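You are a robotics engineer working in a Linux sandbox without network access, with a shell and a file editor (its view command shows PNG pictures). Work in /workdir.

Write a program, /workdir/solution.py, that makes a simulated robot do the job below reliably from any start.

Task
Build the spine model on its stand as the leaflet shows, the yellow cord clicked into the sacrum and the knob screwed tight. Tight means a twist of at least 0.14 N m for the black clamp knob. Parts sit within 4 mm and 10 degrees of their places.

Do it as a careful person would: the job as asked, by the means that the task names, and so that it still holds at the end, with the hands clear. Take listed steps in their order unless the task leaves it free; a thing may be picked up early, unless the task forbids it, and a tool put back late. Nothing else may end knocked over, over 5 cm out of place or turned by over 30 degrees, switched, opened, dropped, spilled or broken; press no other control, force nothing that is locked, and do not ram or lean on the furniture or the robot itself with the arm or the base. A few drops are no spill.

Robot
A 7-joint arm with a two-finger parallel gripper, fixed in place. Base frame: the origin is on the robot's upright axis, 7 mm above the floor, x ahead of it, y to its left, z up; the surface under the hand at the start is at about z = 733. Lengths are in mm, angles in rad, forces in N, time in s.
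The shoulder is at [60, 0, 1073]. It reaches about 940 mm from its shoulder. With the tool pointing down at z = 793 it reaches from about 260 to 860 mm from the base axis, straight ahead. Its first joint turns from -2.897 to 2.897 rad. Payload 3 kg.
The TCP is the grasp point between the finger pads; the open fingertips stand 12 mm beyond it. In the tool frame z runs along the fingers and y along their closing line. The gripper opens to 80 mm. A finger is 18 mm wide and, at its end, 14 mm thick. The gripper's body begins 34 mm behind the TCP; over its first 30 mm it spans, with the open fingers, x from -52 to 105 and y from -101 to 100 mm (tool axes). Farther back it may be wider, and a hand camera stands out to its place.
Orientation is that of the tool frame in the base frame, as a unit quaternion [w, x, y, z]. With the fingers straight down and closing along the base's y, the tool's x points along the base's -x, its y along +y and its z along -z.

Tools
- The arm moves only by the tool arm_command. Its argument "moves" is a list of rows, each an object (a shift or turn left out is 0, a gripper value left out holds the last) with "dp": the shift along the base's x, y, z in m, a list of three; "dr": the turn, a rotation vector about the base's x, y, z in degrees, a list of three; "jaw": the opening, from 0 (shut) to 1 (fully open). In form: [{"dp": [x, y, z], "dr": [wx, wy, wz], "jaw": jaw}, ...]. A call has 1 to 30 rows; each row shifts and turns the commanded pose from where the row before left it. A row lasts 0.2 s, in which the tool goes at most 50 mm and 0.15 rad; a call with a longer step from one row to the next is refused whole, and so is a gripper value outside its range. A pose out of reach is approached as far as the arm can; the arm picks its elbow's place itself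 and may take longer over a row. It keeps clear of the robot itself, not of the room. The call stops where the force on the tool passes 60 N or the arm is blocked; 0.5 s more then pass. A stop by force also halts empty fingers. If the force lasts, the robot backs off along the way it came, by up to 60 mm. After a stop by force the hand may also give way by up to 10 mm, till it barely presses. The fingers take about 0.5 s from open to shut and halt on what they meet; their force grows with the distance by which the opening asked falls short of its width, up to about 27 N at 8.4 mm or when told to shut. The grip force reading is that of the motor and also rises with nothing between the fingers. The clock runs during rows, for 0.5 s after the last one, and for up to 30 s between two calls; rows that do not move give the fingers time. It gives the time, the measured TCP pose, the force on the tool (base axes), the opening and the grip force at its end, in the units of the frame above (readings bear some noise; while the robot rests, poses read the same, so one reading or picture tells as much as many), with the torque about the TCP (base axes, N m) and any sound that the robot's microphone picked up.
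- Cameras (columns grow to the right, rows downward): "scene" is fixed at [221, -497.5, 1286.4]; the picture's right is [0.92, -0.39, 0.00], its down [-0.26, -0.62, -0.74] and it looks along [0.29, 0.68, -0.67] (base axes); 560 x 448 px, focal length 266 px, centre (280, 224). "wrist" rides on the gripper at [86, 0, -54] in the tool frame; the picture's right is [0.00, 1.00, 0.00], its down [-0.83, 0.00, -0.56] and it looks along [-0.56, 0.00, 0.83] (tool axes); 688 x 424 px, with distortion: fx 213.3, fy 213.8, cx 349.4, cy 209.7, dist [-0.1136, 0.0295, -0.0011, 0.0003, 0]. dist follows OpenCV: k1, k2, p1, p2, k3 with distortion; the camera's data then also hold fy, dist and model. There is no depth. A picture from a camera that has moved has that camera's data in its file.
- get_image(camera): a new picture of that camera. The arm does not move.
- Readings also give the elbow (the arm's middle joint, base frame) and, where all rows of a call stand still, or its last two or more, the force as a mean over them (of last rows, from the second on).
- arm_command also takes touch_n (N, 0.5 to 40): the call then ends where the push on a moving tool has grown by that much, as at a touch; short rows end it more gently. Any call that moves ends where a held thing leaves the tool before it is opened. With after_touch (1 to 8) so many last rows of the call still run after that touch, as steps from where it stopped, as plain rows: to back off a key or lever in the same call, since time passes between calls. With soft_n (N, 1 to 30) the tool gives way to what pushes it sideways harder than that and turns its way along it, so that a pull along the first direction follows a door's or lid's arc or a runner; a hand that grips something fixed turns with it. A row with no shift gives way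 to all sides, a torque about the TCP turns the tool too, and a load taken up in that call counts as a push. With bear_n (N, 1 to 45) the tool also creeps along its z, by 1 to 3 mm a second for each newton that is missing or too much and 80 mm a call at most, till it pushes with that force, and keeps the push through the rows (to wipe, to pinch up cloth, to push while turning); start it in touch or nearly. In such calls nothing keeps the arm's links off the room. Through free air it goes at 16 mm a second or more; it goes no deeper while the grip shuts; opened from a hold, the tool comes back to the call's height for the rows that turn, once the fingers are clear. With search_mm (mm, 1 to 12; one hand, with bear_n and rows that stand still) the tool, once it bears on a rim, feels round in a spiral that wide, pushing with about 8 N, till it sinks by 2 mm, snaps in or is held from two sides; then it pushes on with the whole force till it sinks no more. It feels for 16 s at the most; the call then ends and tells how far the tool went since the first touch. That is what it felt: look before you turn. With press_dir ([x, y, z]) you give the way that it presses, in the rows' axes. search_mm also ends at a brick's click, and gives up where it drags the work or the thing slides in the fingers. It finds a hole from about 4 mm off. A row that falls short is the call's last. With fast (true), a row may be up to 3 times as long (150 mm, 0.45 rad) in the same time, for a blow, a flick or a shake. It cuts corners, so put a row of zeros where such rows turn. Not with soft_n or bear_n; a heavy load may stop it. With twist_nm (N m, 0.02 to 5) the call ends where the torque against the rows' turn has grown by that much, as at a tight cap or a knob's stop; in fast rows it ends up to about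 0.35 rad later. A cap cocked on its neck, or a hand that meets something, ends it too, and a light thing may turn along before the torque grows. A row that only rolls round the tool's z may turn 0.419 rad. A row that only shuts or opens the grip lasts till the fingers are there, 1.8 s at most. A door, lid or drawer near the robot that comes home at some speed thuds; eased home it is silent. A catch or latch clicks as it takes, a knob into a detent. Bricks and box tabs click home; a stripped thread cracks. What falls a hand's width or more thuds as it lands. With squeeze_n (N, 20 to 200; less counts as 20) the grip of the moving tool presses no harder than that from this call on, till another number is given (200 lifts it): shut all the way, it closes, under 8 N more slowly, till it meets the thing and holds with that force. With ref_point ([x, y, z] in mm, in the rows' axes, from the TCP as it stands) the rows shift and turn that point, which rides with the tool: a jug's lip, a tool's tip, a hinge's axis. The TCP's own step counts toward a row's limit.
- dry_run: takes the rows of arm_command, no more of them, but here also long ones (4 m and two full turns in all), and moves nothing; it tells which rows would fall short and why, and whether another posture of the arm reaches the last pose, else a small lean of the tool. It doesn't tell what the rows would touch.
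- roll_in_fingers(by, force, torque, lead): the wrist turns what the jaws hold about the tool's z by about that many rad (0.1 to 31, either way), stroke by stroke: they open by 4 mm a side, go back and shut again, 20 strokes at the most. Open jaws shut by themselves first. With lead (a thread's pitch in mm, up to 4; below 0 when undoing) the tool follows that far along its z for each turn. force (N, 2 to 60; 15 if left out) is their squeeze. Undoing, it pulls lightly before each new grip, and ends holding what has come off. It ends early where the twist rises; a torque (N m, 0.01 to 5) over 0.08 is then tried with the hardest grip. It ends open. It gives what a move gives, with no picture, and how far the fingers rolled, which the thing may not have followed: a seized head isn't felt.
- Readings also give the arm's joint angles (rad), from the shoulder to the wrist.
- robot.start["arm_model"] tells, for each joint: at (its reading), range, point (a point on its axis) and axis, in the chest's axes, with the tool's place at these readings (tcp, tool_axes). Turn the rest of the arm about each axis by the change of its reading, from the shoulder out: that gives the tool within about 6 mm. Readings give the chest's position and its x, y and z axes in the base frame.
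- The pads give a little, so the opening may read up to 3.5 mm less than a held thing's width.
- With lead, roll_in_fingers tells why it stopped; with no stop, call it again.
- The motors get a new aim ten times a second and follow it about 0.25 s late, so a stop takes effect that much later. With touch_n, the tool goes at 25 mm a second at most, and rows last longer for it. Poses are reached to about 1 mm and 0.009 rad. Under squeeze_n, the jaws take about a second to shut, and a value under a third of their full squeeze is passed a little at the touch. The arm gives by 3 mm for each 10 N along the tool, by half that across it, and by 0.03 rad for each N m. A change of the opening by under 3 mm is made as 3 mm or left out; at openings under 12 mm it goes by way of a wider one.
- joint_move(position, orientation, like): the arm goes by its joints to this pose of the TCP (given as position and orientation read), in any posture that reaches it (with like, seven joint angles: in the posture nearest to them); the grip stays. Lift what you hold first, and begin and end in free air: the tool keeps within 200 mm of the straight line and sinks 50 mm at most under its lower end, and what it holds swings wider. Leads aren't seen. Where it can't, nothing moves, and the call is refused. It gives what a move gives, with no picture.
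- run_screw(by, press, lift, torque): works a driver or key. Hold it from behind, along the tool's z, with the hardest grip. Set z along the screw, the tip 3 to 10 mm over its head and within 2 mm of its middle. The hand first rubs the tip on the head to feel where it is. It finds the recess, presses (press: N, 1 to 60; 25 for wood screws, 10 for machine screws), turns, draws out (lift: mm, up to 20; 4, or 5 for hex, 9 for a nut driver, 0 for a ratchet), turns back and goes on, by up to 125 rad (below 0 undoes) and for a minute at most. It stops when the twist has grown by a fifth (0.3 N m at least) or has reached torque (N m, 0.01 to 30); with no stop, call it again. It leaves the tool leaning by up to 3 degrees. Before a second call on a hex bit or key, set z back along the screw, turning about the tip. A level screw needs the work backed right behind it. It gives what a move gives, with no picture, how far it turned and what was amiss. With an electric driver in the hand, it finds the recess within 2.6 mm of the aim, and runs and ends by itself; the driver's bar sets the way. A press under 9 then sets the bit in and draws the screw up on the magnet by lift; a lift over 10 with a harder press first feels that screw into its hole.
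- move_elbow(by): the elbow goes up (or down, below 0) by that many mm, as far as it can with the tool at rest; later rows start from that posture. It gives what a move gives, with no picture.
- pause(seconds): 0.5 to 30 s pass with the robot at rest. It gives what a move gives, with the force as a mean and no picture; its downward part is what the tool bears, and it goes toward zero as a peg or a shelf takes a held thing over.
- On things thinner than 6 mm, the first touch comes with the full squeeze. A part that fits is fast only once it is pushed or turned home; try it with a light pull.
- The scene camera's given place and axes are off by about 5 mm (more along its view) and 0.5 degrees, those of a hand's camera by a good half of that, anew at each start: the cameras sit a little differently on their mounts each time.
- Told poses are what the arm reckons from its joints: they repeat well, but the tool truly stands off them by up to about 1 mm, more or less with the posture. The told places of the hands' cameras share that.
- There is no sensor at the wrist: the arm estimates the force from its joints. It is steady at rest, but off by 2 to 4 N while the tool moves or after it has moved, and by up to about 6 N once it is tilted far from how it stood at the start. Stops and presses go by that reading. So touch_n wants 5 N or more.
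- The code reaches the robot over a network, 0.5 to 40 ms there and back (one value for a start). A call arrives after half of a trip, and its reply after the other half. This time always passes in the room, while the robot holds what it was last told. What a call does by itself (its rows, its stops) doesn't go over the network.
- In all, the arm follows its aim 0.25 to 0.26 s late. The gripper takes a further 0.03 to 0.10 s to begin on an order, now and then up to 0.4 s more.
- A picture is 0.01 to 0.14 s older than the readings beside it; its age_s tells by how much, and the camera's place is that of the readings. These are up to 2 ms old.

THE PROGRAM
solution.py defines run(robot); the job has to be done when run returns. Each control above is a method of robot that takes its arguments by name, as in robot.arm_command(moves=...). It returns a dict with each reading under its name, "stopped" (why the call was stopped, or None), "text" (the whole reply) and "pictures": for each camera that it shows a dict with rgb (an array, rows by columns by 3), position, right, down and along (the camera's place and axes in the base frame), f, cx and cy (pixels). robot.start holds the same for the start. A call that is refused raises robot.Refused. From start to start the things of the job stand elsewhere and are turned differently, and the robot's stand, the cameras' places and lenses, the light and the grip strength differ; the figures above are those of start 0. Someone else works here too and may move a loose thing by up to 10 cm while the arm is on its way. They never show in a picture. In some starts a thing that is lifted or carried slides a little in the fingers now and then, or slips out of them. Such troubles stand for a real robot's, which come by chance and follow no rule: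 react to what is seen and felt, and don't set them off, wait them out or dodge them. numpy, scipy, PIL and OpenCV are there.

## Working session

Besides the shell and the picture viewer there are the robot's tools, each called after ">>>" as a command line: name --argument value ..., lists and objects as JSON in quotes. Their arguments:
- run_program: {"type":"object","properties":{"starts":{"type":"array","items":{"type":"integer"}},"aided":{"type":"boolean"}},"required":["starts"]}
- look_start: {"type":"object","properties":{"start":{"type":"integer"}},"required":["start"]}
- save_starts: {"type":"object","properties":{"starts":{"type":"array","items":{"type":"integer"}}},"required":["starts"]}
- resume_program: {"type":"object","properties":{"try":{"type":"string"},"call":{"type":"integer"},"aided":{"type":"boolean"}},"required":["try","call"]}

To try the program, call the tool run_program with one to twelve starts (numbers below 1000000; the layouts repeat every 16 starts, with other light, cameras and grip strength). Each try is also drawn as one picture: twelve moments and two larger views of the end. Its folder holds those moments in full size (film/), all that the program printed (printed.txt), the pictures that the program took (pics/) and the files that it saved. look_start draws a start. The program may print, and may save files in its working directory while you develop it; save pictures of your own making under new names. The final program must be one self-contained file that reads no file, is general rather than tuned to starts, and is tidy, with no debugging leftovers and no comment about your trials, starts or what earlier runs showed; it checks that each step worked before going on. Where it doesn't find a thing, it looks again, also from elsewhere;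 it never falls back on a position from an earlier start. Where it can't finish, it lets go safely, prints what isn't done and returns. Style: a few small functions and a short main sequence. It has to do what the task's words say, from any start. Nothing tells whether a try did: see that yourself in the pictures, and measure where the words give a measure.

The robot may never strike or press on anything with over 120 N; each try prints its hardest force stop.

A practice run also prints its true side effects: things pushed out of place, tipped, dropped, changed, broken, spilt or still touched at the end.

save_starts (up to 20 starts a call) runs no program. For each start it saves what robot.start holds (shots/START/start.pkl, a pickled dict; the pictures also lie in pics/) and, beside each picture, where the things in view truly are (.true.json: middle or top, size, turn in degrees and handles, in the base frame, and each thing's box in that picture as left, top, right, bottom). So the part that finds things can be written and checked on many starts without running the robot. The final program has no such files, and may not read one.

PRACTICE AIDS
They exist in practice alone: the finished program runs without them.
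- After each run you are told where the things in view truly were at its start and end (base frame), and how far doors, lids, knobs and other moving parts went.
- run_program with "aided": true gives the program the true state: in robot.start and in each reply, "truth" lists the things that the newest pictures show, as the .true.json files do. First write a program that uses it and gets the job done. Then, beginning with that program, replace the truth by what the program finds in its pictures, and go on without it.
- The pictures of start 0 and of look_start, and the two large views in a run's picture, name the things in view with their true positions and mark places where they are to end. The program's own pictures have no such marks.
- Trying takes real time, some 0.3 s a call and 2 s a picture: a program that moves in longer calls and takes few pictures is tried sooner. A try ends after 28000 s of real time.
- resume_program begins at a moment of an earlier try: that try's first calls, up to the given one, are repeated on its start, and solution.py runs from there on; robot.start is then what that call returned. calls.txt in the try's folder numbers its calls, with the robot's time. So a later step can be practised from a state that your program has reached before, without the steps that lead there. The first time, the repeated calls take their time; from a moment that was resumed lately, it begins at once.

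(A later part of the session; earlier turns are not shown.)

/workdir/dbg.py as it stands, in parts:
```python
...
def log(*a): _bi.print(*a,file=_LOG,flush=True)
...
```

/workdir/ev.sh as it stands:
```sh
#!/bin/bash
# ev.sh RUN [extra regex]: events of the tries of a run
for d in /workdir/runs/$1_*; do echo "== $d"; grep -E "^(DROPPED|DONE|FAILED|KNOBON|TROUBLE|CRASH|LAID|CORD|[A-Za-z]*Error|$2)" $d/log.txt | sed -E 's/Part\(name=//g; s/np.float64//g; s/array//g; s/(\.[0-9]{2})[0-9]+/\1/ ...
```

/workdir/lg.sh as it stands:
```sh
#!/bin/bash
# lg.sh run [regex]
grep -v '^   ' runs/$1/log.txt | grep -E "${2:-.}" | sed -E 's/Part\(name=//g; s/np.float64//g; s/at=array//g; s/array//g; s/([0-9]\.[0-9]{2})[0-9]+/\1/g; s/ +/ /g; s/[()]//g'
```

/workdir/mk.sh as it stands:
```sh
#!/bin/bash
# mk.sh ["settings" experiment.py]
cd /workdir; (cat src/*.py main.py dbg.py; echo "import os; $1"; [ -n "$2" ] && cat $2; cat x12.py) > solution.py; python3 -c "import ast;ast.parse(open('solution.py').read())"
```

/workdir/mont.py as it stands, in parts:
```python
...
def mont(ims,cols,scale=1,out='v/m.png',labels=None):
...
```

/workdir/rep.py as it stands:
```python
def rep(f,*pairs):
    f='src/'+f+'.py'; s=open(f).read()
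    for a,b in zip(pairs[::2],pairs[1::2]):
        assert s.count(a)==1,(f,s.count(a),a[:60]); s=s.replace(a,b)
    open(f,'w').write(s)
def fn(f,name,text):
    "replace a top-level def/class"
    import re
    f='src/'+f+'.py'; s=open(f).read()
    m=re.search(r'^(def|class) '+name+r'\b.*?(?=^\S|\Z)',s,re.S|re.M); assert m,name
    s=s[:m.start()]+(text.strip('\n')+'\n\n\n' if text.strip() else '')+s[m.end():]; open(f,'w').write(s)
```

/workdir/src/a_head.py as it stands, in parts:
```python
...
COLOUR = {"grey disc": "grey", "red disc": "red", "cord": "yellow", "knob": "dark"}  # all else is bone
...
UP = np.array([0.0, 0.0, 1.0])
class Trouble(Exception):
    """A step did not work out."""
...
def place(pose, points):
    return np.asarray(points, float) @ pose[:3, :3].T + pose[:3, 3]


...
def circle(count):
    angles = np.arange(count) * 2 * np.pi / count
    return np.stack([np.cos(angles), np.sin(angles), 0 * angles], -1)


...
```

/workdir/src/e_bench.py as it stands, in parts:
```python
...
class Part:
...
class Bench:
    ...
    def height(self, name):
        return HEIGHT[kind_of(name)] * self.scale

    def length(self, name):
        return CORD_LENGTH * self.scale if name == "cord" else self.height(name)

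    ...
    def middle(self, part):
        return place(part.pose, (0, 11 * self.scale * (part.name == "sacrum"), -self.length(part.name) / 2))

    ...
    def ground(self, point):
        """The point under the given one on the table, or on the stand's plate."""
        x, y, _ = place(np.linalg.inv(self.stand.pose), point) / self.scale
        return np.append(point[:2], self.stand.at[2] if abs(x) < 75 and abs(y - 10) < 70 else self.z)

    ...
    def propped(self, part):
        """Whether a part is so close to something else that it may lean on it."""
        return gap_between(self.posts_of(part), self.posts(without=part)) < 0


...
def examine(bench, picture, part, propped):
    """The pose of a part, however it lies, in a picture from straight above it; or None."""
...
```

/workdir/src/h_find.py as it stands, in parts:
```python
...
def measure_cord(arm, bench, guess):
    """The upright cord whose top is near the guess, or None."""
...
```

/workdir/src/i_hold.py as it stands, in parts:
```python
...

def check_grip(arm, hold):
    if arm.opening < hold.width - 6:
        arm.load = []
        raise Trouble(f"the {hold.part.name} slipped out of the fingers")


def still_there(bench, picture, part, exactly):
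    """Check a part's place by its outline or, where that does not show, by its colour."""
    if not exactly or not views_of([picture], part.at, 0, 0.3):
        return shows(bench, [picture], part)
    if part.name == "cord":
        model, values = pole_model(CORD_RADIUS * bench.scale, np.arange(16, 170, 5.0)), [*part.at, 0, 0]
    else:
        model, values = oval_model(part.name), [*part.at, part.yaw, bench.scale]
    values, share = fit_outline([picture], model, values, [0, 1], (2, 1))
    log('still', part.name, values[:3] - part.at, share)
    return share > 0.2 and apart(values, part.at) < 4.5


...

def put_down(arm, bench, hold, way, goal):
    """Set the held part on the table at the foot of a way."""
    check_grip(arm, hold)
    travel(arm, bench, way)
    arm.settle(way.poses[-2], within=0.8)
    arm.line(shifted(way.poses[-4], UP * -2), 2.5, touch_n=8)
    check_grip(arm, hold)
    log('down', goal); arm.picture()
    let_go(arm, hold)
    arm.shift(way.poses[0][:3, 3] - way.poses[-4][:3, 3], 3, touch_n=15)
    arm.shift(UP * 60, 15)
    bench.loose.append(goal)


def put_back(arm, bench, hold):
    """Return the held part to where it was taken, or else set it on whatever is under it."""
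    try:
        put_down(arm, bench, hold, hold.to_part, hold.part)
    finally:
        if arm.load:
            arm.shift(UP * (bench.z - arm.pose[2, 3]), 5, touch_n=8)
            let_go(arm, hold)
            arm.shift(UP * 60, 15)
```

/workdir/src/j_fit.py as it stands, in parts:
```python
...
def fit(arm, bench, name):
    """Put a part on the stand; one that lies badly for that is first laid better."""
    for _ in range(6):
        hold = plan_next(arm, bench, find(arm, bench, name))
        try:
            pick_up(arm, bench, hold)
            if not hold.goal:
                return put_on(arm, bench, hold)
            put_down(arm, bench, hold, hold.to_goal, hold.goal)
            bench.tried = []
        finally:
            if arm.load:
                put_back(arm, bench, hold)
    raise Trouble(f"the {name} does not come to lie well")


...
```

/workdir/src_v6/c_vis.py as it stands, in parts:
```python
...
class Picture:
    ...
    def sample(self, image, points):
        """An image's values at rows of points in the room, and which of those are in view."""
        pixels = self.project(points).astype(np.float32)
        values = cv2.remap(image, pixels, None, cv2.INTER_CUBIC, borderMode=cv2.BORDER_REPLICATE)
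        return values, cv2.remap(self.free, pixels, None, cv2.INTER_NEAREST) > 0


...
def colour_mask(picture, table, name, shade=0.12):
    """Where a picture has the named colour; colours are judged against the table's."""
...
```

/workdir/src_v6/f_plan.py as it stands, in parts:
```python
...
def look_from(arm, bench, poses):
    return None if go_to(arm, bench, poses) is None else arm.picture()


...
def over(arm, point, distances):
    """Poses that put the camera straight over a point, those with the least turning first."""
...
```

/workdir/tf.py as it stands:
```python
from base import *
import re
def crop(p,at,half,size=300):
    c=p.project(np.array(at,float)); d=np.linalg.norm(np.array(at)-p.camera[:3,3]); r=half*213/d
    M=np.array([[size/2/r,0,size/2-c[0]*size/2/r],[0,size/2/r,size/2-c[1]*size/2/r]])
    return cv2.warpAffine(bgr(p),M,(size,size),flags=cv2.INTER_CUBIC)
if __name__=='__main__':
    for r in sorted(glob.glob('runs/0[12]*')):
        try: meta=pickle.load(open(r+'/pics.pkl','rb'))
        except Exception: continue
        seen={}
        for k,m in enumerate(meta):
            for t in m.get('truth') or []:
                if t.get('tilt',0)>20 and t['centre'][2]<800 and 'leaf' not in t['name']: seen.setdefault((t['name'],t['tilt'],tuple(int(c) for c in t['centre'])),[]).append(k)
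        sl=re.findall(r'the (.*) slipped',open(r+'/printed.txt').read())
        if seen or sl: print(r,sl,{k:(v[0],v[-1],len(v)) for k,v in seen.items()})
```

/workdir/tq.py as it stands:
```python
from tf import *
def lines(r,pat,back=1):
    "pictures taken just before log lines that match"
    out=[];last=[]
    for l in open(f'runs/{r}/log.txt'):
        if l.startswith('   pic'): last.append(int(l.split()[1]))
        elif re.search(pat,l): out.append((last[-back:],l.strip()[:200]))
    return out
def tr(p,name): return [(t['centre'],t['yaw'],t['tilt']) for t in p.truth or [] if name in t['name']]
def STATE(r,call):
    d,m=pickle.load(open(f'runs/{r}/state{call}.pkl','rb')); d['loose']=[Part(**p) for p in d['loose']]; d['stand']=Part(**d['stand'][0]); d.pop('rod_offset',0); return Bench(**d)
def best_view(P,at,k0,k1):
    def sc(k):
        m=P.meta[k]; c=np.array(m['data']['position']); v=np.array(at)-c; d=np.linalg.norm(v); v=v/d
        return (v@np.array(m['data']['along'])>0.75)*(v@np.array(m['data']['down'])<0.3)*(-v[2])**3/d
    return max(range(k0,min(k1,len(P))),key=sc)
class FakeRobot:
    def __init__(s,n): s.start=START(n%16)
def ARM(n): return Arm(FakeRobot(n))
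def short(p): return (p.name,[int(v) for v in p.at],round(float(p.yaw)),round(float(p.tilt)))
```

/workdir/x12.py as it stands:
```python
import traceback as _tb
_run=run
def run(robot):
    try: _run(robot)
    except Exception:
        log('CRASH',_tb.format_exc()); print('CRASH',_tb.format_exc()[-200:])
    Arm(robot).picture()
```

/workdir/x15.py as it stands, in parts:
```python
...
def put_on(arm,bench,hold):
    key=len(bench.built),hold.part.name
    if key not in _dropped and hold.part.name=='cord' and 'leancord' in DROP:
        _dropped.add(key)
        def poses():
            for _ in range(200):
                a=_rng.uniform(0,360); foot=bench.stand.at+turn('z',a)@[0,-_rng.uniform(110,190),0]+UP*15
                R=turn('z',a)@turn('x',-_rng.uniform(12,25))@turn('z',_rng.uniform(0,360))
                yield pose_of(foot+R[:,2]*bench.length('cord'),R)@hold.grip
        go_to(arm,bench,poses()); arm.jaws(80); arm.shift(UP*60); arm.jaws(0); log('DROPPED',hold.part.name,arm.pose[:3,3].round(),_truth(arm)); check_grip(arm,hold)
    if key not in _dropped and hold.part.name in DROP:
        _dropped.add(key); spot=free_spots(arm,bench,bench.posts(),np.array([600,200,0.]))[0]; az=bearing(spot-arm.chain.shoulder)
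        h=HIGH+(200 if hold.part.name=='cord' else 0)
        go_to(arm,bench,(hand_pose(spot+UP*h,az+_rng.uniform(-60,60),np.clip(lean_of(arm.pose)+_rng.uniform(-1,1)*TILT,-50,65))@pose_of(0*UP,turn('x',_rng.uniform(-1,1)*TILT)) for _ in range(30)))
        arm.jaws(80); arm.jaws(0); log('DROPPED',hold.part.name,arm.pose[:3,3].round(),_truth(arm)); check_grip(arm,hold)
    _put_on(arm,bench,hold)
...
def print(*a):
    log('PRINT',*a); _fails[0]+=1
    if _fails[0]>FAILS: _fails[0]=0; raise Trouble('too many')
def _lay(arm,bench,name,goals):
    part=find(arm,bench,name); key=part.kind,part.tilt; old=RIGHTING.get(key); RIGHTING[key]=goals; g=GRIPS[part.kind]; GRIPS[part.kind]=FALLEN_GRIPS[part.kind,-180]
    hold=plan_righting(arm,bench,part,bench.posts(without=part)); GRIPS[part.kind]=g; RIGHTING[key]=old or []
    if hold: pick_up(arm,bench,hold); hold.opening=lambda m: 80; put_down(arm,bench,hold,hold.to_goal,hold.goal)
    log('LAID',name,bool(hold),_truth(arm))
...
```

>>> run_program --starts '[0,9]' --aided true

```text
start 0: the program ran to its end; ended at 520 s after 354 calls; force stops 0; side effects: none; picture: runs/033_start0/film.png
truly, at the start (base frame, mm): model stand middle [476.0, -76.0, 881.0], turned 113.0 degrees; model sacrum middle [695.0, 102.0, 758.0], turned 25.0 degrees; grey spinal disc middle [583.0, -302.0, 738.0], turned 54.0 degrees; red tipped vertebra middle [691.0, 583.0, 748.0], turned -140.0 degrees; red spinal disc middle [522.0, 139.0, 738.0], turned 126.0 degrees; orange tipped vertebra middle [374.0, 278.0, 748.0], turned -131.0 degrees; grey spinal disc middle [747.0, -256.0, 738.0], turned 84.0 degrees; green tipped vertebra middle [735.0, 262.0, 748.0], turned -48.0 degrees; grey spinal disc middle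 [443.0, -224.0, 738.0], turned -115.0 degrees; blue tipped vertebra middle [875.0, -210.0, 748.0], turned -152.0 degrees; grey spinal disc middle [721.0, -66.0, 738.0], turned 148.0 degrees; purple tipped vertebra middle [355.0, 485.0, 748.0], turned -48.0 degrees; grey spinal disc middle [794.0, 8.0, 738.0], turned -26.0 degrees; black tipped vertebra middle [619.0, 386.0, 748.0], turned 32.0 degrees; yellow spinal cord rod middle [798.0, -147.0, 861.0], turned 13.0 degrees; black clamp knob middle [811.0, -81.0, 742.0], turned -99.0 degrees
truly, at the end (base frame, mm): model stand middle [475.0, -77.0, 881.0], turned 113.0 degrees; model sacrum middle [473.0, -78.0, 774.0], turned 112.0 degrees; grey spinal disc middle [583.0, -302.0, 738.0], turned 54.0 degrees; red spinal disc middle [484.0, -73.0, 815.0], turned 110.0 degrees; orange tipped vertebra middle [374.0, 278.0, 748.0], turned -131.0 degrees; grey spinal disc middle [747.0, -256.0, 738.0], turned 84.0 degrees; green tipped vertebra middle [735.0, 262.0, 748.0], turned -48.0 degrees; grey spinal disc middle [484.0, -73.0, 804.0], turned -68.0 degrees; blue tipped vertebra middle [875.0, -210.0, 748.0], turned -152.0 degrees; grey spinal disc middle [721.0, -66.0, 738.0], turned 148.0 degrees; purple tipped vertebra middle [355.0, 485.0, 748.0], turned -48.0 degrees; grey spinal disc middle [794.0, 8.0, 738.0], turned -26.0 degrees; black tipped vertebra middle [619.0, 386.0, 748.0], turned 32.0 degrees; yellow spinal cord rod middle [458.0, -84.0, 887.0], turned -52.0 degrees; black clamp knob middle [811.0, -81.0, 742.0], turned -99.0 degrees; spine model leaflet middle [932.0, 415.0, 869.0], turned -77.0 degrees

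start 9: the program ran to its end; ended at 784 s after 504 calls; force stops 0; side effects: none; picture: runs/033_start9/film.png
truly, at the start (base frame, mm): model stand middle [419.0, 332.0, 883.0], turned 34.0 degrees; model sacrum middle [567.0, 419.0, 759.0], turned -29.0 degrees; grey spinal disc middle [532.0, 151.0, 739.0], turned 39.0 degrees; red tipped vertebra middle [320.0, 760.0, 749.0], turned -44.0 degrees; red spinal disc middle [697.0, 107.0, 739.0], turned 156.0 degrees; orange tipped vertebra middle [175.0, 734.0, 749.0], turned 111.0 degrees; grey spinal disc middle [672.0, 269.0, 739.0], turned 14.0 degrees; green tipped vertebra middle [481.0, 645.0, 749.0], turned -45.0 degrees; grey spinal disc middle [558.0, 274.0, 739.0], turned -97.0 degrees; blue tipped vertebra middle [786.0, 309.0, 749.0], turned -165.0 degrees; grey spinal disc middle [872.0, 132.0, 739.0], turned -156.0 degrees; purple tipped vertebra middle [405.0, 521.0, 749.0], turned 117.0 degrees; grey spinal disc middle [671.0, 181.0, 739.0], turned -17.0 degrees; black tipped vertebra middle [296.0, 454.0, 749.0], turned 24.0 degrees; yellow spinal cord rod middle [745.0, 239.0, 863.0], turned 33.0 degrees; black clamp knob middle [686.0, 457.0, 743.0], turned 113.0 degrees
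truly, at the end (base frame, mm): model stand middle [420.0, 332.0, 883.0], turned 36.0 degrees; model sacrum middle [418.0, 334.0, 775.0], turned 34.0 degrees; grey spinal disc middle [532.0, 151.0, 739.0], turned 39.0 degrees; red tipped vertebra middle [320.0, 760.0, 749.0], turned -44.0 degrees; red spinal disc middle [426.0, 324.0, 816.0], turned -145.0 degrees; orange tipped vertebra middle [175.0, 734.0, 749.0], turned 111.0 degrees; grey spinal disc middle [672.0, 269.0, 739.0], turned 14.0 degrees; green tipped vertebra middle [481.0, 645.0, 749.0], turned -45.0 degrees; grey spinal disc middle [426.0, 324.0, 806.0], turned -145.0 degrees; blue tipped vertebra middle [786.0, 309.0, 749.0], turned -165.0 degrees; grey spinal disc middle [872.0, 132.0, 739.0], turned -156.0 degrees; purple tipped vertebra middle [412.0, 406.0, 763.0], turned -118.0 degrees; grey spinal disc middle [671.0, 181.0, 739.0], turned -17.0 degrees; black tipped vertebra middle [296.0, 454.0, 749.0], turned 24.0 degrees; yellow spinal cord rod middle [410.0, 347.0, 889.0], turned 80.0 degrees; black clamp knob middle [686.0, 457.0, 743.0], turned 113.0 degrees
```

```bash
cd /workdir; ./ev.sh 033 "line|lying|grip" 200; grep -c "hardest press" runs/033*/log.txt
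```

```text
== /workdir/runs/033_start0
line 9910 9500 180.01 [ 794.52 -152.11  863.74] -0.33
grip sacrum 57.0 57.61 [-5.82 11.42 -1.68] -50
DONE sacrum []
grip cord 10.0 10.10 [ -0.02  -0.09 -15.44] 0
DROPPED cord [ 476.   62. 1037.] [('yellow s', [505, -25, 754], -166, 90)]
TROUBLE the cord slipped out of the fingers
line 82354 35576 224.55 [506.08 -24.64 758.01] -89.00
grip cord 8.8 10.10 [ -0.    -3.57 -45.99] 0
lying cord 2.08 1.22
grip cord 8.8 10.10 [  -8.06    4.65 -120.83] 0
CORD [([460.0, -81.0, 921.0], -51.0, 0)] [460.57 -82.17 922.51] [460.43 -82.03 800.85]
DONE cord []
grip grey disc 47.0 47.90 [ 0.   -0.8   6.05] -10
DONE grey disc []
FAILED L1 the L1 has been moved []
grip red disc 47.2 47.90 [ 0.   -1.11  4.75] -10
DONE red disc []
FAILED T12 the T12 has been moved []
== /workdir/runs/033_start9
line 14032 14028 202.51 [748.67 237.31 878.31] -0.23
lying sacrum 19.01 106.77 2209 2742
line 15232 15229 202.50 [744.78 238.24 877.86] -0.22
grip sacrum 57.3 58.02 [ 0.   11.5  -0.22] 0
DONE sacrum []
grip cord 10.0 10.17 [  0.    -0.13 -15.56] 0
DROPPED cord [ 472.  414. 1028.] [('yellow s', [395, 464, 739], 122, 90)]
TROUBLE the cord slipped out of the fingers
line 23773 21426 224.85 [395.92 463.44 742.34] -89.53
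grip cord 8.7 10.17 [  -0.     -6.15 -116.5 ] 0
lying cord 0.67 0.81
grip cord 8.7 10.17 [  -0.     -9.59 -121.93] 0
CORD [([409.0, 346.0, 923.0], 82.0, 0)] [408.99 346.1  923.47] [408.96 346.25 801.3 ]
DONE cord []
grip grey disc 47.6 48.25 [ 0.   -0.12  4.1 ] 0
DONE grey disc []
grip L1 42.2 43.56 [ 0.    5.61 -8.88] 50
LAID L1 True [('purple t', [459, 506, 773], 51, 90)]
lying L1 10.77 83.86 -369 -258
TROUBLE the L1 has been moved
lying T12 7.19 66.32 -536 -488
grip T12 6.5 19.34 [  0.69  43.96 -12.22] -5
lying T12 33.09 66.17 -402 -354
grip L1 42.0 44.58 [ -0.    -6.41 -27.08] 60
lying L1 12.73 29.93 -280 -138
grip L1 28.9 19.34 [ -0.24  47.85 -12.22] 0
TROUBLE the L1 slipped out of the fingers
TROUBLE the arm was stopped on its way across
FAILED L1 too many [('purple t', [412, 406, 763], -118, 176)]
grip red disc 47.6 48.25 [-0.  0.  4.] 0
DONE red disc [('purple t', [412, 406, 763], -118, 176)]
FAILED T12 the T12 has been moved [('purple t', [412, 406, 763], -118, 176)]
runs/033_start0/log.txt:0
runs/033_start9/log.txt:0
```

```bash
cd /workdir && ./lg.sh 033_start0 | grep -B2 FAILED | cut -c1-200; ./lg.sh 033_start9 | grep -A200 LAID | grep -E "^(look_at|shows|lying|grip|TROUBLE|down|letters|FAILED)" | cut -c1-200 | head -40; cat > t3.py <<'EOF'
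from tq import *
r='033_start9'; P=RUN(r); last=None; ims=[]
for k,m in enumerate(P.meta):
    for t in m['truth'] or []:
        if 'purple' in t['name'] and (t['centre'],t['yaw'],t['tilt'])!=last: last=(t['centre'],t['yaw'],t['tilt']); print(k,last)
K=[x[0][0] for x in lines(r,'^lying (L1|T12)')]; print(K)
for k in sorted(K+[K[0]+1,K[1]+2,K[3]+2,K[2]+1]):
    p=P[k]; T=tr(p,'purple')
    if T: ims.append(crop(p,T[0][0],70,240))
for r in ('033_start0',):
  P=RUN(r)
  for (ks,l),n in zip(lines(r,'^FAILED',2),('purple','black t')): p=P[ks[0]]; ims.append(cv2.resize(bgr(p)[:,132:556],(240,240)))
mont(ims,5)
EOF
python3 t3.py
```

```text
look_at 'L1', [337.55, 468.19, 760.42], yaw=312.27, tilt=0.0 'L1', [338.49, 468.8 , 760.42], yaw=311.55, tilt=0.0
shows L1 0.21
FAILED L1 the L1 has been moved []
--
look_at 'T12', [631.78, 364.87, 760.42], yaw=31.37, tilt=0.0 'T12', [632.25, 365.06, 760.42], yaw=31.40, tilt=0.0
shows T12 0.29
FAILED T12 the T12 has been moved []
lying L1 10.77 83.86 -369 -258
look_at 'L1', [470.61, 504.26, 753.46], yaw=52.0, tilt=90 'L1', [461.07, 488.04, 752.44], yaw=413.0, tilt=90
shows L1 0.02
TROUBLE the L1 has been moved
shows L1 0.00
letters 0.82
look_at 'T12', [305.95, 431.42, 760.58], yaw=23.58, tilt=0.0 'T12', [305.29, 432.39, 760.58], yaw=23.77, tilt=0.0
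lying T12 7.19 66.32 -536 -488
look_at 'T12', [446.94, 502.29, 760.58], yaw=280.58, tilt=0.0 'T12', [463.05, 532.22, 752.44], yaw=585.0, tilt=90
shows T12 0.97
grip T12 6.5 19.34 [ 0.69 43.96 -12.22] -5
down 'T12', [465.94, 519.78, 776.05], yaw=142.0, tilt=45
letters 0.82
look_at 'T12', [305.29, 432.39, 760.58], yaw=23.77, tilt=0.0 'T12', [305.22, 432.26, 760.58], yaw=23.79, tilt=0.0
lying T12 33.09 66.17 -402 -354
look_at 'T12', [465.94, 519.78, 776.05], yaw=142.0, tilt=45 None
letters 0.99
look_at 'L1', [447.41, 491.99, 760.58], yaw=257.50, tilt=0.0 'L1', [447.2 , 493.44, 734.12], yaw=439.05, tilt=-180
shows L1 0.97
grip L1 42.0 44.58 [ -0. -6.41 -27.08] 60
down 'L1', [451.15, 519.46, 796.72], yaw=52.0, tilt=-60
lying L1 12.73 29.93 -280 -138
look_at 'L1', [451.15, 519.46, 796.72], yaw=52.0, tilt=-60 'L1', [531.26, 471.91, 752.44], yaw=503.0, tilt=90
shows L1 0.93
grip L1 28.9 19.34 [ -0.24 47.85 -12.22] 0
TROUBLE the L1 slipped out of the fingers
TROUBLE the arm was stopped on its way across
shows L1 0.00
letters 1.01
look_at 'L1', [432.53, 394.57, 776.87], yaw=63.21, tilt=0.0 'L1', [433.31, 395.21, 750.4 ], yaw=242.23, tilt=-180
FAILED L1 too many ['purple t', [412, 406, 763], -118, 176]
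look_at 'red disc', [695.95, 105.32, 744.3 ], yaw=159.08, tilt=0.0 'red disc', [696.84, 106.68, 744.3 ], yaw=157.41, tilt=0.0
grip red disc 47.6 48.25 [-0. 0. 4.] 0
shows red disc 0.99
letters 0.82
look_at 'T12', [305.59, 431.65, 760.58], yaw=22.73, tilt=0.0 'T12', [305.07, 432.46, 760.58], yaw=23.68, tilt=0.0
shows T12 0.24
FAILED T12 the T12 has been moved ['purple t', [412, 406, 763], -118, 176]
0 ([405.0, 521.0, 749.0], 117.0, 0)
73 ([406.0, 522.0, 749.0], 116.0, 0)
74 ([462.0, 511.0, 776.0], 52.0, 90)
75 ([459.0, 506.0, 773.0], 51.0, 90)
76 ([460.0, 508.0, 772.0], 51.0, 90)
89 ([480.0, 532.0, 763.0], 51.0, 90)
91 ([480.0, 532.0, 764.0], 37.0, 85)
92 ([464.0, 500.0, 772.0], 22.0, 128)
93 ([471.0, 488.0, 747.0], 79.0, 176)
103 ([472.0, 489.0, 747.0], 78.0, 176)
104 ([450.0, 520.0, 776.0], 52.0, 65)
105 ([520.0, 470.0, 773.0], 51.0, 90)
107 ([520.0, 470.0, 773.0], 52.0, 90)
108 ([412.0, 406.0, 763.0], -118.0, 176)
[76, 89, 94, 105]
```

View /workdir/v/m.png

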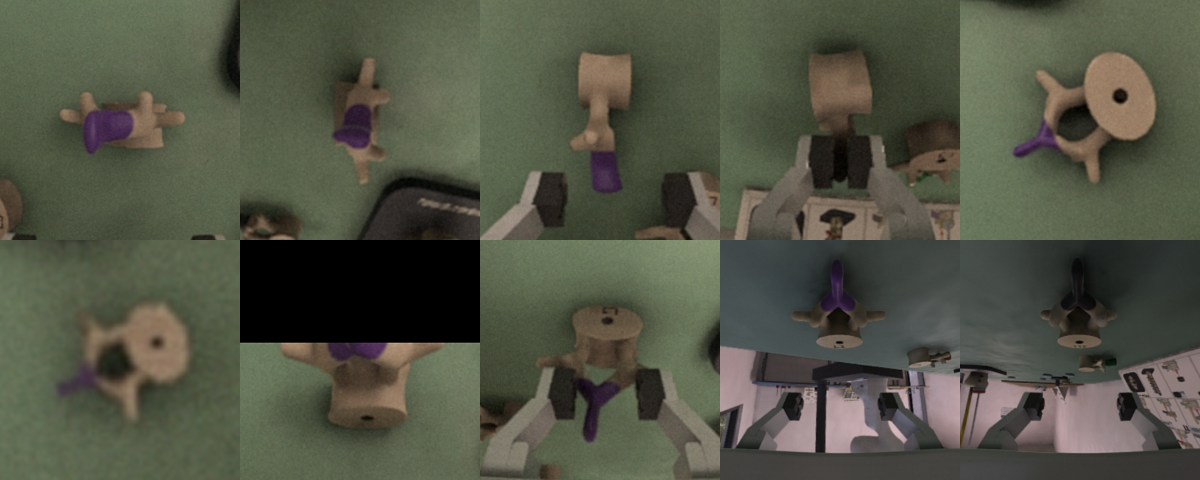

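```bash
cd /workdir && python3 - <<'EOF'
from rep import *
fn('e_bench','shows','''
def shows(bench, pictures, part, roughly=False):
    """Whether a part's colour, if in the hand's shadow, is seen where it should be; roughly, any but the table's."""
    points = np.outer(range(10, 180, 5), -UP) if part.name == "cord" else circle(24) * 10 - UP * 0.8 * bench.length(part.name)
    votes = 0
    for picture in pictures:
        mask = colour_mask(picture, bench.colour, COLOUR.get(part.name, "bone"), 0.2 if part.name == "sacrum" else 0.6)
        if roughly:
            mask |= ~colour_mask(picture, bench.colour, "table") | colour_mask(picture, bench.colour, "dark")
        values, seen = picture.sample(mask * 1.0, [place(part.pose, points)])
        votes += (values - 0.45)[seen].sum()
    log('shows', part.name, round(votes, 1))
    return votes >= 0
''')
fn('h_find','look_at','''
def look_at(arm, bench, part, again=True):
    """Look closely at a part, twice if it is on its side, and note its exact pose; tells whether it is there."""
    if part.posture == ("cord", 0):
        found = measure_cord(arm, bench, part.at)
    elif part.posture == ("cord", "leaning") and bench.propped(part):
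        found = part  # it will be laid flat and measured then
    else:
        large = part.name == "cord" or part.posture == ("vertebra", 90)
        face = bench.ground(bench.middle(part)) + UP * (110 if large else bench.height(part.name))
        picture = look_from(arm, bench, over(arm, face, (130, 200, 300, 400)))
        guess = Part(part.name, bench.ground(face) + UP * bench.height(part.name))
        found = picture and examine(bench, picture, guess, bench.propped(part))
    log('look_at', part, found)
    if not found:
        return False
    part.name, part.at, part.yaw, part.tilt = found.name, found.at, found.yaw, found.tilt
    return look_at(arm, bench, part, False) if again and abs(part.tilt) == 90 else True
''')
fn('i_hold','check_grip','''
def check_grip(arm, hold):
    if arm.opening < 3:
        arm.load = []
        raise Trouble(f"the {hold.part.name} slipped out of the fingers")
    if arm.opening < hold.width - 6 and not hold.goal:
        raise Trouble(f"the {hold.part.name} has turned in the fingers")
''')
rep('i_hold','return shows(bench, [picture], part)','return shows(bench, [picture], part, roughly=True)',
'''def put_down(arm, bench, hold, way, goal):
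    """Set the held part on the table at the foot of a way."""
''','''def put_down(arm, bench, hold):
    """Set the held part on the table at its goal."""
    way, goal = hold.to_goal, hold.goal
''','put_down(arm, bench, hold, hold.to_part, hold.part)','put_down(arm, bench, replace(hold, to_goal=hold.to_part, goal=hold.part))')
rep('j_fit','put_down(arm, bench, hold, hold.to_goal, hold.goal)','put_down(arm, bench, hold)')
s=open('x15.py').read().replace('put_down(arm,bench,hold,hold.to_goal,hold.goal)','put_down(arm,bench,hold)'); open('x15.py','w').write(s)
EOF
./mk.sh "SEED=1; TILT=40; HIGH=170; FAILS=3; DROP=(); STEPS=(0,2,11,4,13,6,7); LAY={'L1':[[(90,19)]],'T12':[[(92,19)]],'L3':[[(92,19)]]}" x15.py
```

```text
(no output)
```

>>> run_program --starts '[0,9]' --aided true

```text
start 0: the program ran to its end; ended at 991 s after 649 calls; force stops 0; side effects: none; picture: runs/034_start0/film.png
truly, at the start (base frame, mm): model stand middle [476.0, -76.0, 881.0], turned 113.0 degrees; model sacrum middle [695.0, 102.0, 758.0], turned 25.0 degrees; grey spinal disc middle [583.0, -302.0, 738.0], turned 54.0 degrees; red tipped vertebra middle [691.0, 583.0, 748.0], turned -140.0 degrees; red spinal disc middle [522.0, 139.0, 738.0], turned 126.0 degrees; orange tipped vertebra middle [374.0, 278.0, 748.0], turned -131.0 degrees; grey spinal disc middle [747.0, -256.0, 738.0], turned 84.0 degrees; green tipped vertebra middle [735.0, 262.0, 748.0], turned -48.0 degrees; grey spinal disc middle [443.0, -224.0, 738.0], turned -115.0 degrees; blue tipped vertebra middle [875.0, -210.0, 748.0], turned -152.0 degrees; grey spinal disc middle [721.0, -66.0, 738.0], turned 148.0 degrees; purple tipped vertebra middle [355.0, 485.0, 748.0],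 turned -48.0 degrees; grey spinal disc middle [794.0, 8.0, 738.0], turned -26.0 degrees; black tipped vertebra middle [619.0, 386.0, 748.0], turned 32.0 degrees; yellow spinal cord rod middle [798.0, -147.0, 861.0], turned 13.0 degrees; black clamp knob middle [811.0, -81.0, 742.0], turned -99.0 degrees
truly, at the end (base frame, mm): model stand middle [475.0, -78.0, 881.0], turned 113.0 degrees; model sacrum middle [473.0, -78.0, 774.0], turned 113.0 degrees; grey spinal disc middle [583.0, -302.0, 738.0], turned 54.0 degrees; red spinal disc middle [485.0, -74.0, 841.0], turned 110.0 degrees; orange tipped vertebra middle [374.0, 278.0, 748.0], turned -131.0 degrees; grey spinal disc middle [747.0, -256.0, 738.0], turned 84.0 degrees; green tipped vertebra middle [464.0, -83.0, 872.0], turned 114.0 degrees; blue tipped vertebra middle [875.0, -210.0, 748.0], turned -152.0 degrees; purple tipped vertebra middle [463.0, -82.0, 825.0], turned 111.0 degrees; grey spinal disc middle [794.0, 8.0, 738.0], turned -26.0 degrees; black tipped vertebra middle [617.0, 381.0, 771.0], turned -57.0 degrees; yellow spinal cord rod middle [798.0, -147.0, 861.0], turned 13.0 degrees; black clamp knob middle [811.0, -81.0, 742.0], turned -99.0 degrees

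start 9: the program ran to its end; ended at 1738 s after 1100 calls; force stops 0; side effects: none; picture: runs/034_start9/film.png
truly, at the start (base frame, mm): model stand middle [419.0, 332.0, 883.0], turned 34.0 degrees; model sacrum middle [567.0, 419.0, 759.0], turned -29.0 degrees; grey spinal disc middle [532.0, 151.0, 739.0], turned 39.0 degrees; red tipped vertebra middle [320.0, 760.0, 749.0], turned -44.0 degrees; red spinal disc middle [697.0, 107.0, 739.0], turned 156.0 degrees; orange tipped vertebra middle [175.0, 734.0, 749.0], turned 111.0 degrees; grey spinal disc middle [672.0, 269.0, 739.0], turned 14.0 degrees; green tipped vertebra middle [481.0, 645.0, 749.0], turned -45.0 degrees; grey spinal disc middle [558.0, 274.0, 739.0], turned -97.0 degrees; blue tipped vertebra middle [786.0, 309.0, 749.0], turned -165.0 degrees; grey spinal disc middle [872.0, 132.0, 739.0], turned -156.0 degrees; purple tipped vertebra middle [405.0, 521.0, 749.0], turned 117.0 degrees; grey spinal disc middle [671.0, 181.0, 739.0], turned -17.0 degrees; black tipped vertebra middle [296.0, 454.0, 749.0], turned 24.0 degrees; yellow spinal cord rod middle [745.0, 239.0, 863.0], turned 33.0 degrees; black clamp knob middle [686.0, 457.0, 743.0], turned 113.0 degrees
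truly, at the end (base frame, mm): model stand middle [420.0, 331.0, 883.0], turned 34.0 degrees; model sacrum middle [418.0, 332.0, 775.0], turned 33.0 degrees; red tipped vertebra middle [320.0, 759.0, 749.0], turned -44.0 degrees; orange tipped vertebra middle [175.0, 734.0, 749.0], turned 111.0 degrees; grey spinal disc middle [672.0, 269.0, 739.0], turned 14.0 degrees; green tipped vertebra middle [412.0, 341.0, 900.0], turned 34.0 degrees; blue tipped vertebra middle [786.0, 309.0, 749.0], turned -165.0 degrees; grey spinal disc middle [872.0, 132.0, 739.0], turned -156.0 degrees; purple tipped vertebra middle [412.0, 341.0, 827.0], turned 35.0 degrees; grey spinal disc middle [671.0, 181.0, 739.0], turned -17.0 degrees; black tipped vertebra middle [411.0, 341.0, 863.0], turned 36.0 degrees; yellow spinal cord rod middle [745.0, 239.0, 863.0], turned 33.0 degrees; black clamp knob middle [686.0, 457.0, 743.0], turned 113.0 degrees
```

```bash
cd /workdir; ./ev.sh 034 "lying|grip [LT]|letters 0.9|letters 1" 120; grep -c "hardest press" runs/034*/log.txt
```

```text
== /workdir/runs/034_start0
DONE sacrum []
DONE grey disc []
grip L1 41.8 43.24 [-0.    4.83 -1.91] -40
LAID L1 True [('purple t', [357, 463, 772], 148, 90)]
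lying L1 7.46 78.51 -331 -218
lying L1 7.53 78.49 -335 -232
TROUBLE the fingers met something beside the L1
lying vertebra 12.87 86.08 -404 -194
lying vertebra 10.95 77.48 -336 -161
lying vertebra 37.58 66.82 -384 -207
grip L1 41.8 43.24 [ 0.   -1.42 -1.71] -12
DONE L1 []
DONE red disc []
grip T12 39.0 40.61 [ 0.    5.08 -1.21] -40
LAID T12 True [('black ti', [617, 381, 771], -56, 90)]
lying T12 11.28 68.54 -262 -194
letters 0.90
TROUBLE the fingers met something beside the T12
lying T12 10.25 67.95 -249 -254
TROUBLE the fingers met something beside the T12
lying T12 11.65 68.85 -354 -224
TROUBLE the fingers met something beside the T12
lying vertebra 8.87 67.31 -308 -141
FAILED T12 too many [('black ti', [617, 381, 771], -57, 90)]
DONE grey disc [('black ti', [617, 381, 771], -57, 90)]
LAID L3 False [('black ti', [617, 381, 771], -57, 90)]
grip L3 47.0 48.49 [ 0.   -1.38 -1.61] -12
DONE L3 [('black ti', [617, 381, 771], -57, 90)]
== /workdir/runs/034_start9
DONE sacrum []
DONE grey disc []
grip L1 42.2 43.57 [ 0.    5.56 -8.08] 50
LAID L1 True [('purple t', [415, 504, 772], 56, 90)]
lying L1 8.47 75.88 -343 -238
lying L1 6.20 71.77 -402 -279
grip L1 20.1 19.34 [ -0.05  43.97 -12.22] 0
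lying L1 35.81 70.13 -391 -206
grip L1 42.2 43.57 [-0.   -0.11 -1.38] 0
DONE L1 []
DONE red disc []
grip T12 39.4 40.92 [ 0.    5.17 -1.78] -40
LAID T12 True [('black ti', [317, 460, 773], 150, 90)]
lying T12 12.40 69.61 -352 -233
lying T12 8.15 63.89 -401 -191
grip T12 11.9 26.46 [  1.35  24.47 -16.29] 5
lying T12 -0.31 42.80 -581 -146
lying T12 -23.97 2.48 -18 -18
lying vertebra 69.32 71.54 -597 -75
lying vertebra 9.23 72.10 -709 -179
TROUBLE the T12 was not found
lying vertebra 0.60 41.39 -413 -154
lying vertebra -6.86 32.05 -382 -104
TROUBLE the fingers met something beside the vertebra
lying vertebra 33.03 93.80 -1034 -122
lying vertebra 56.52 140.74 -903 -169
lying vertebra 3.12 53.93 -744 -131
lying vertebra -15.77 20.29 -251 -166
lying vertebra 11.47 47.43 -419 -159
lying vertebra 100.93 96.60 -1192 -60
lying vertebra 46.37 88.09 -588 -87
lying vertebra 10.75 46.80 -301 -137
lying vertebra 96.03 95.20 -1254 -28
TROUBLE the T12 was not found
lying vertebra 44.25 85.82 -575 -56
lying vertebra 13.54 100.13 -1313 -233
grip T12 58.7 61.32 [ 5.04 12.18 -3.78] 22
grip T12 39.6 40.92 [ 0.    0.74 -2.18] 0
DONE T12 []
DONE grey disc []
LAID L3 False []
grip L3 47.6 48.86 [ 0.    0.12 -2.58] 0
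DONE L3 []
runs/034_start0/log.txt:0
runs/034_start9/log.txt:0
```

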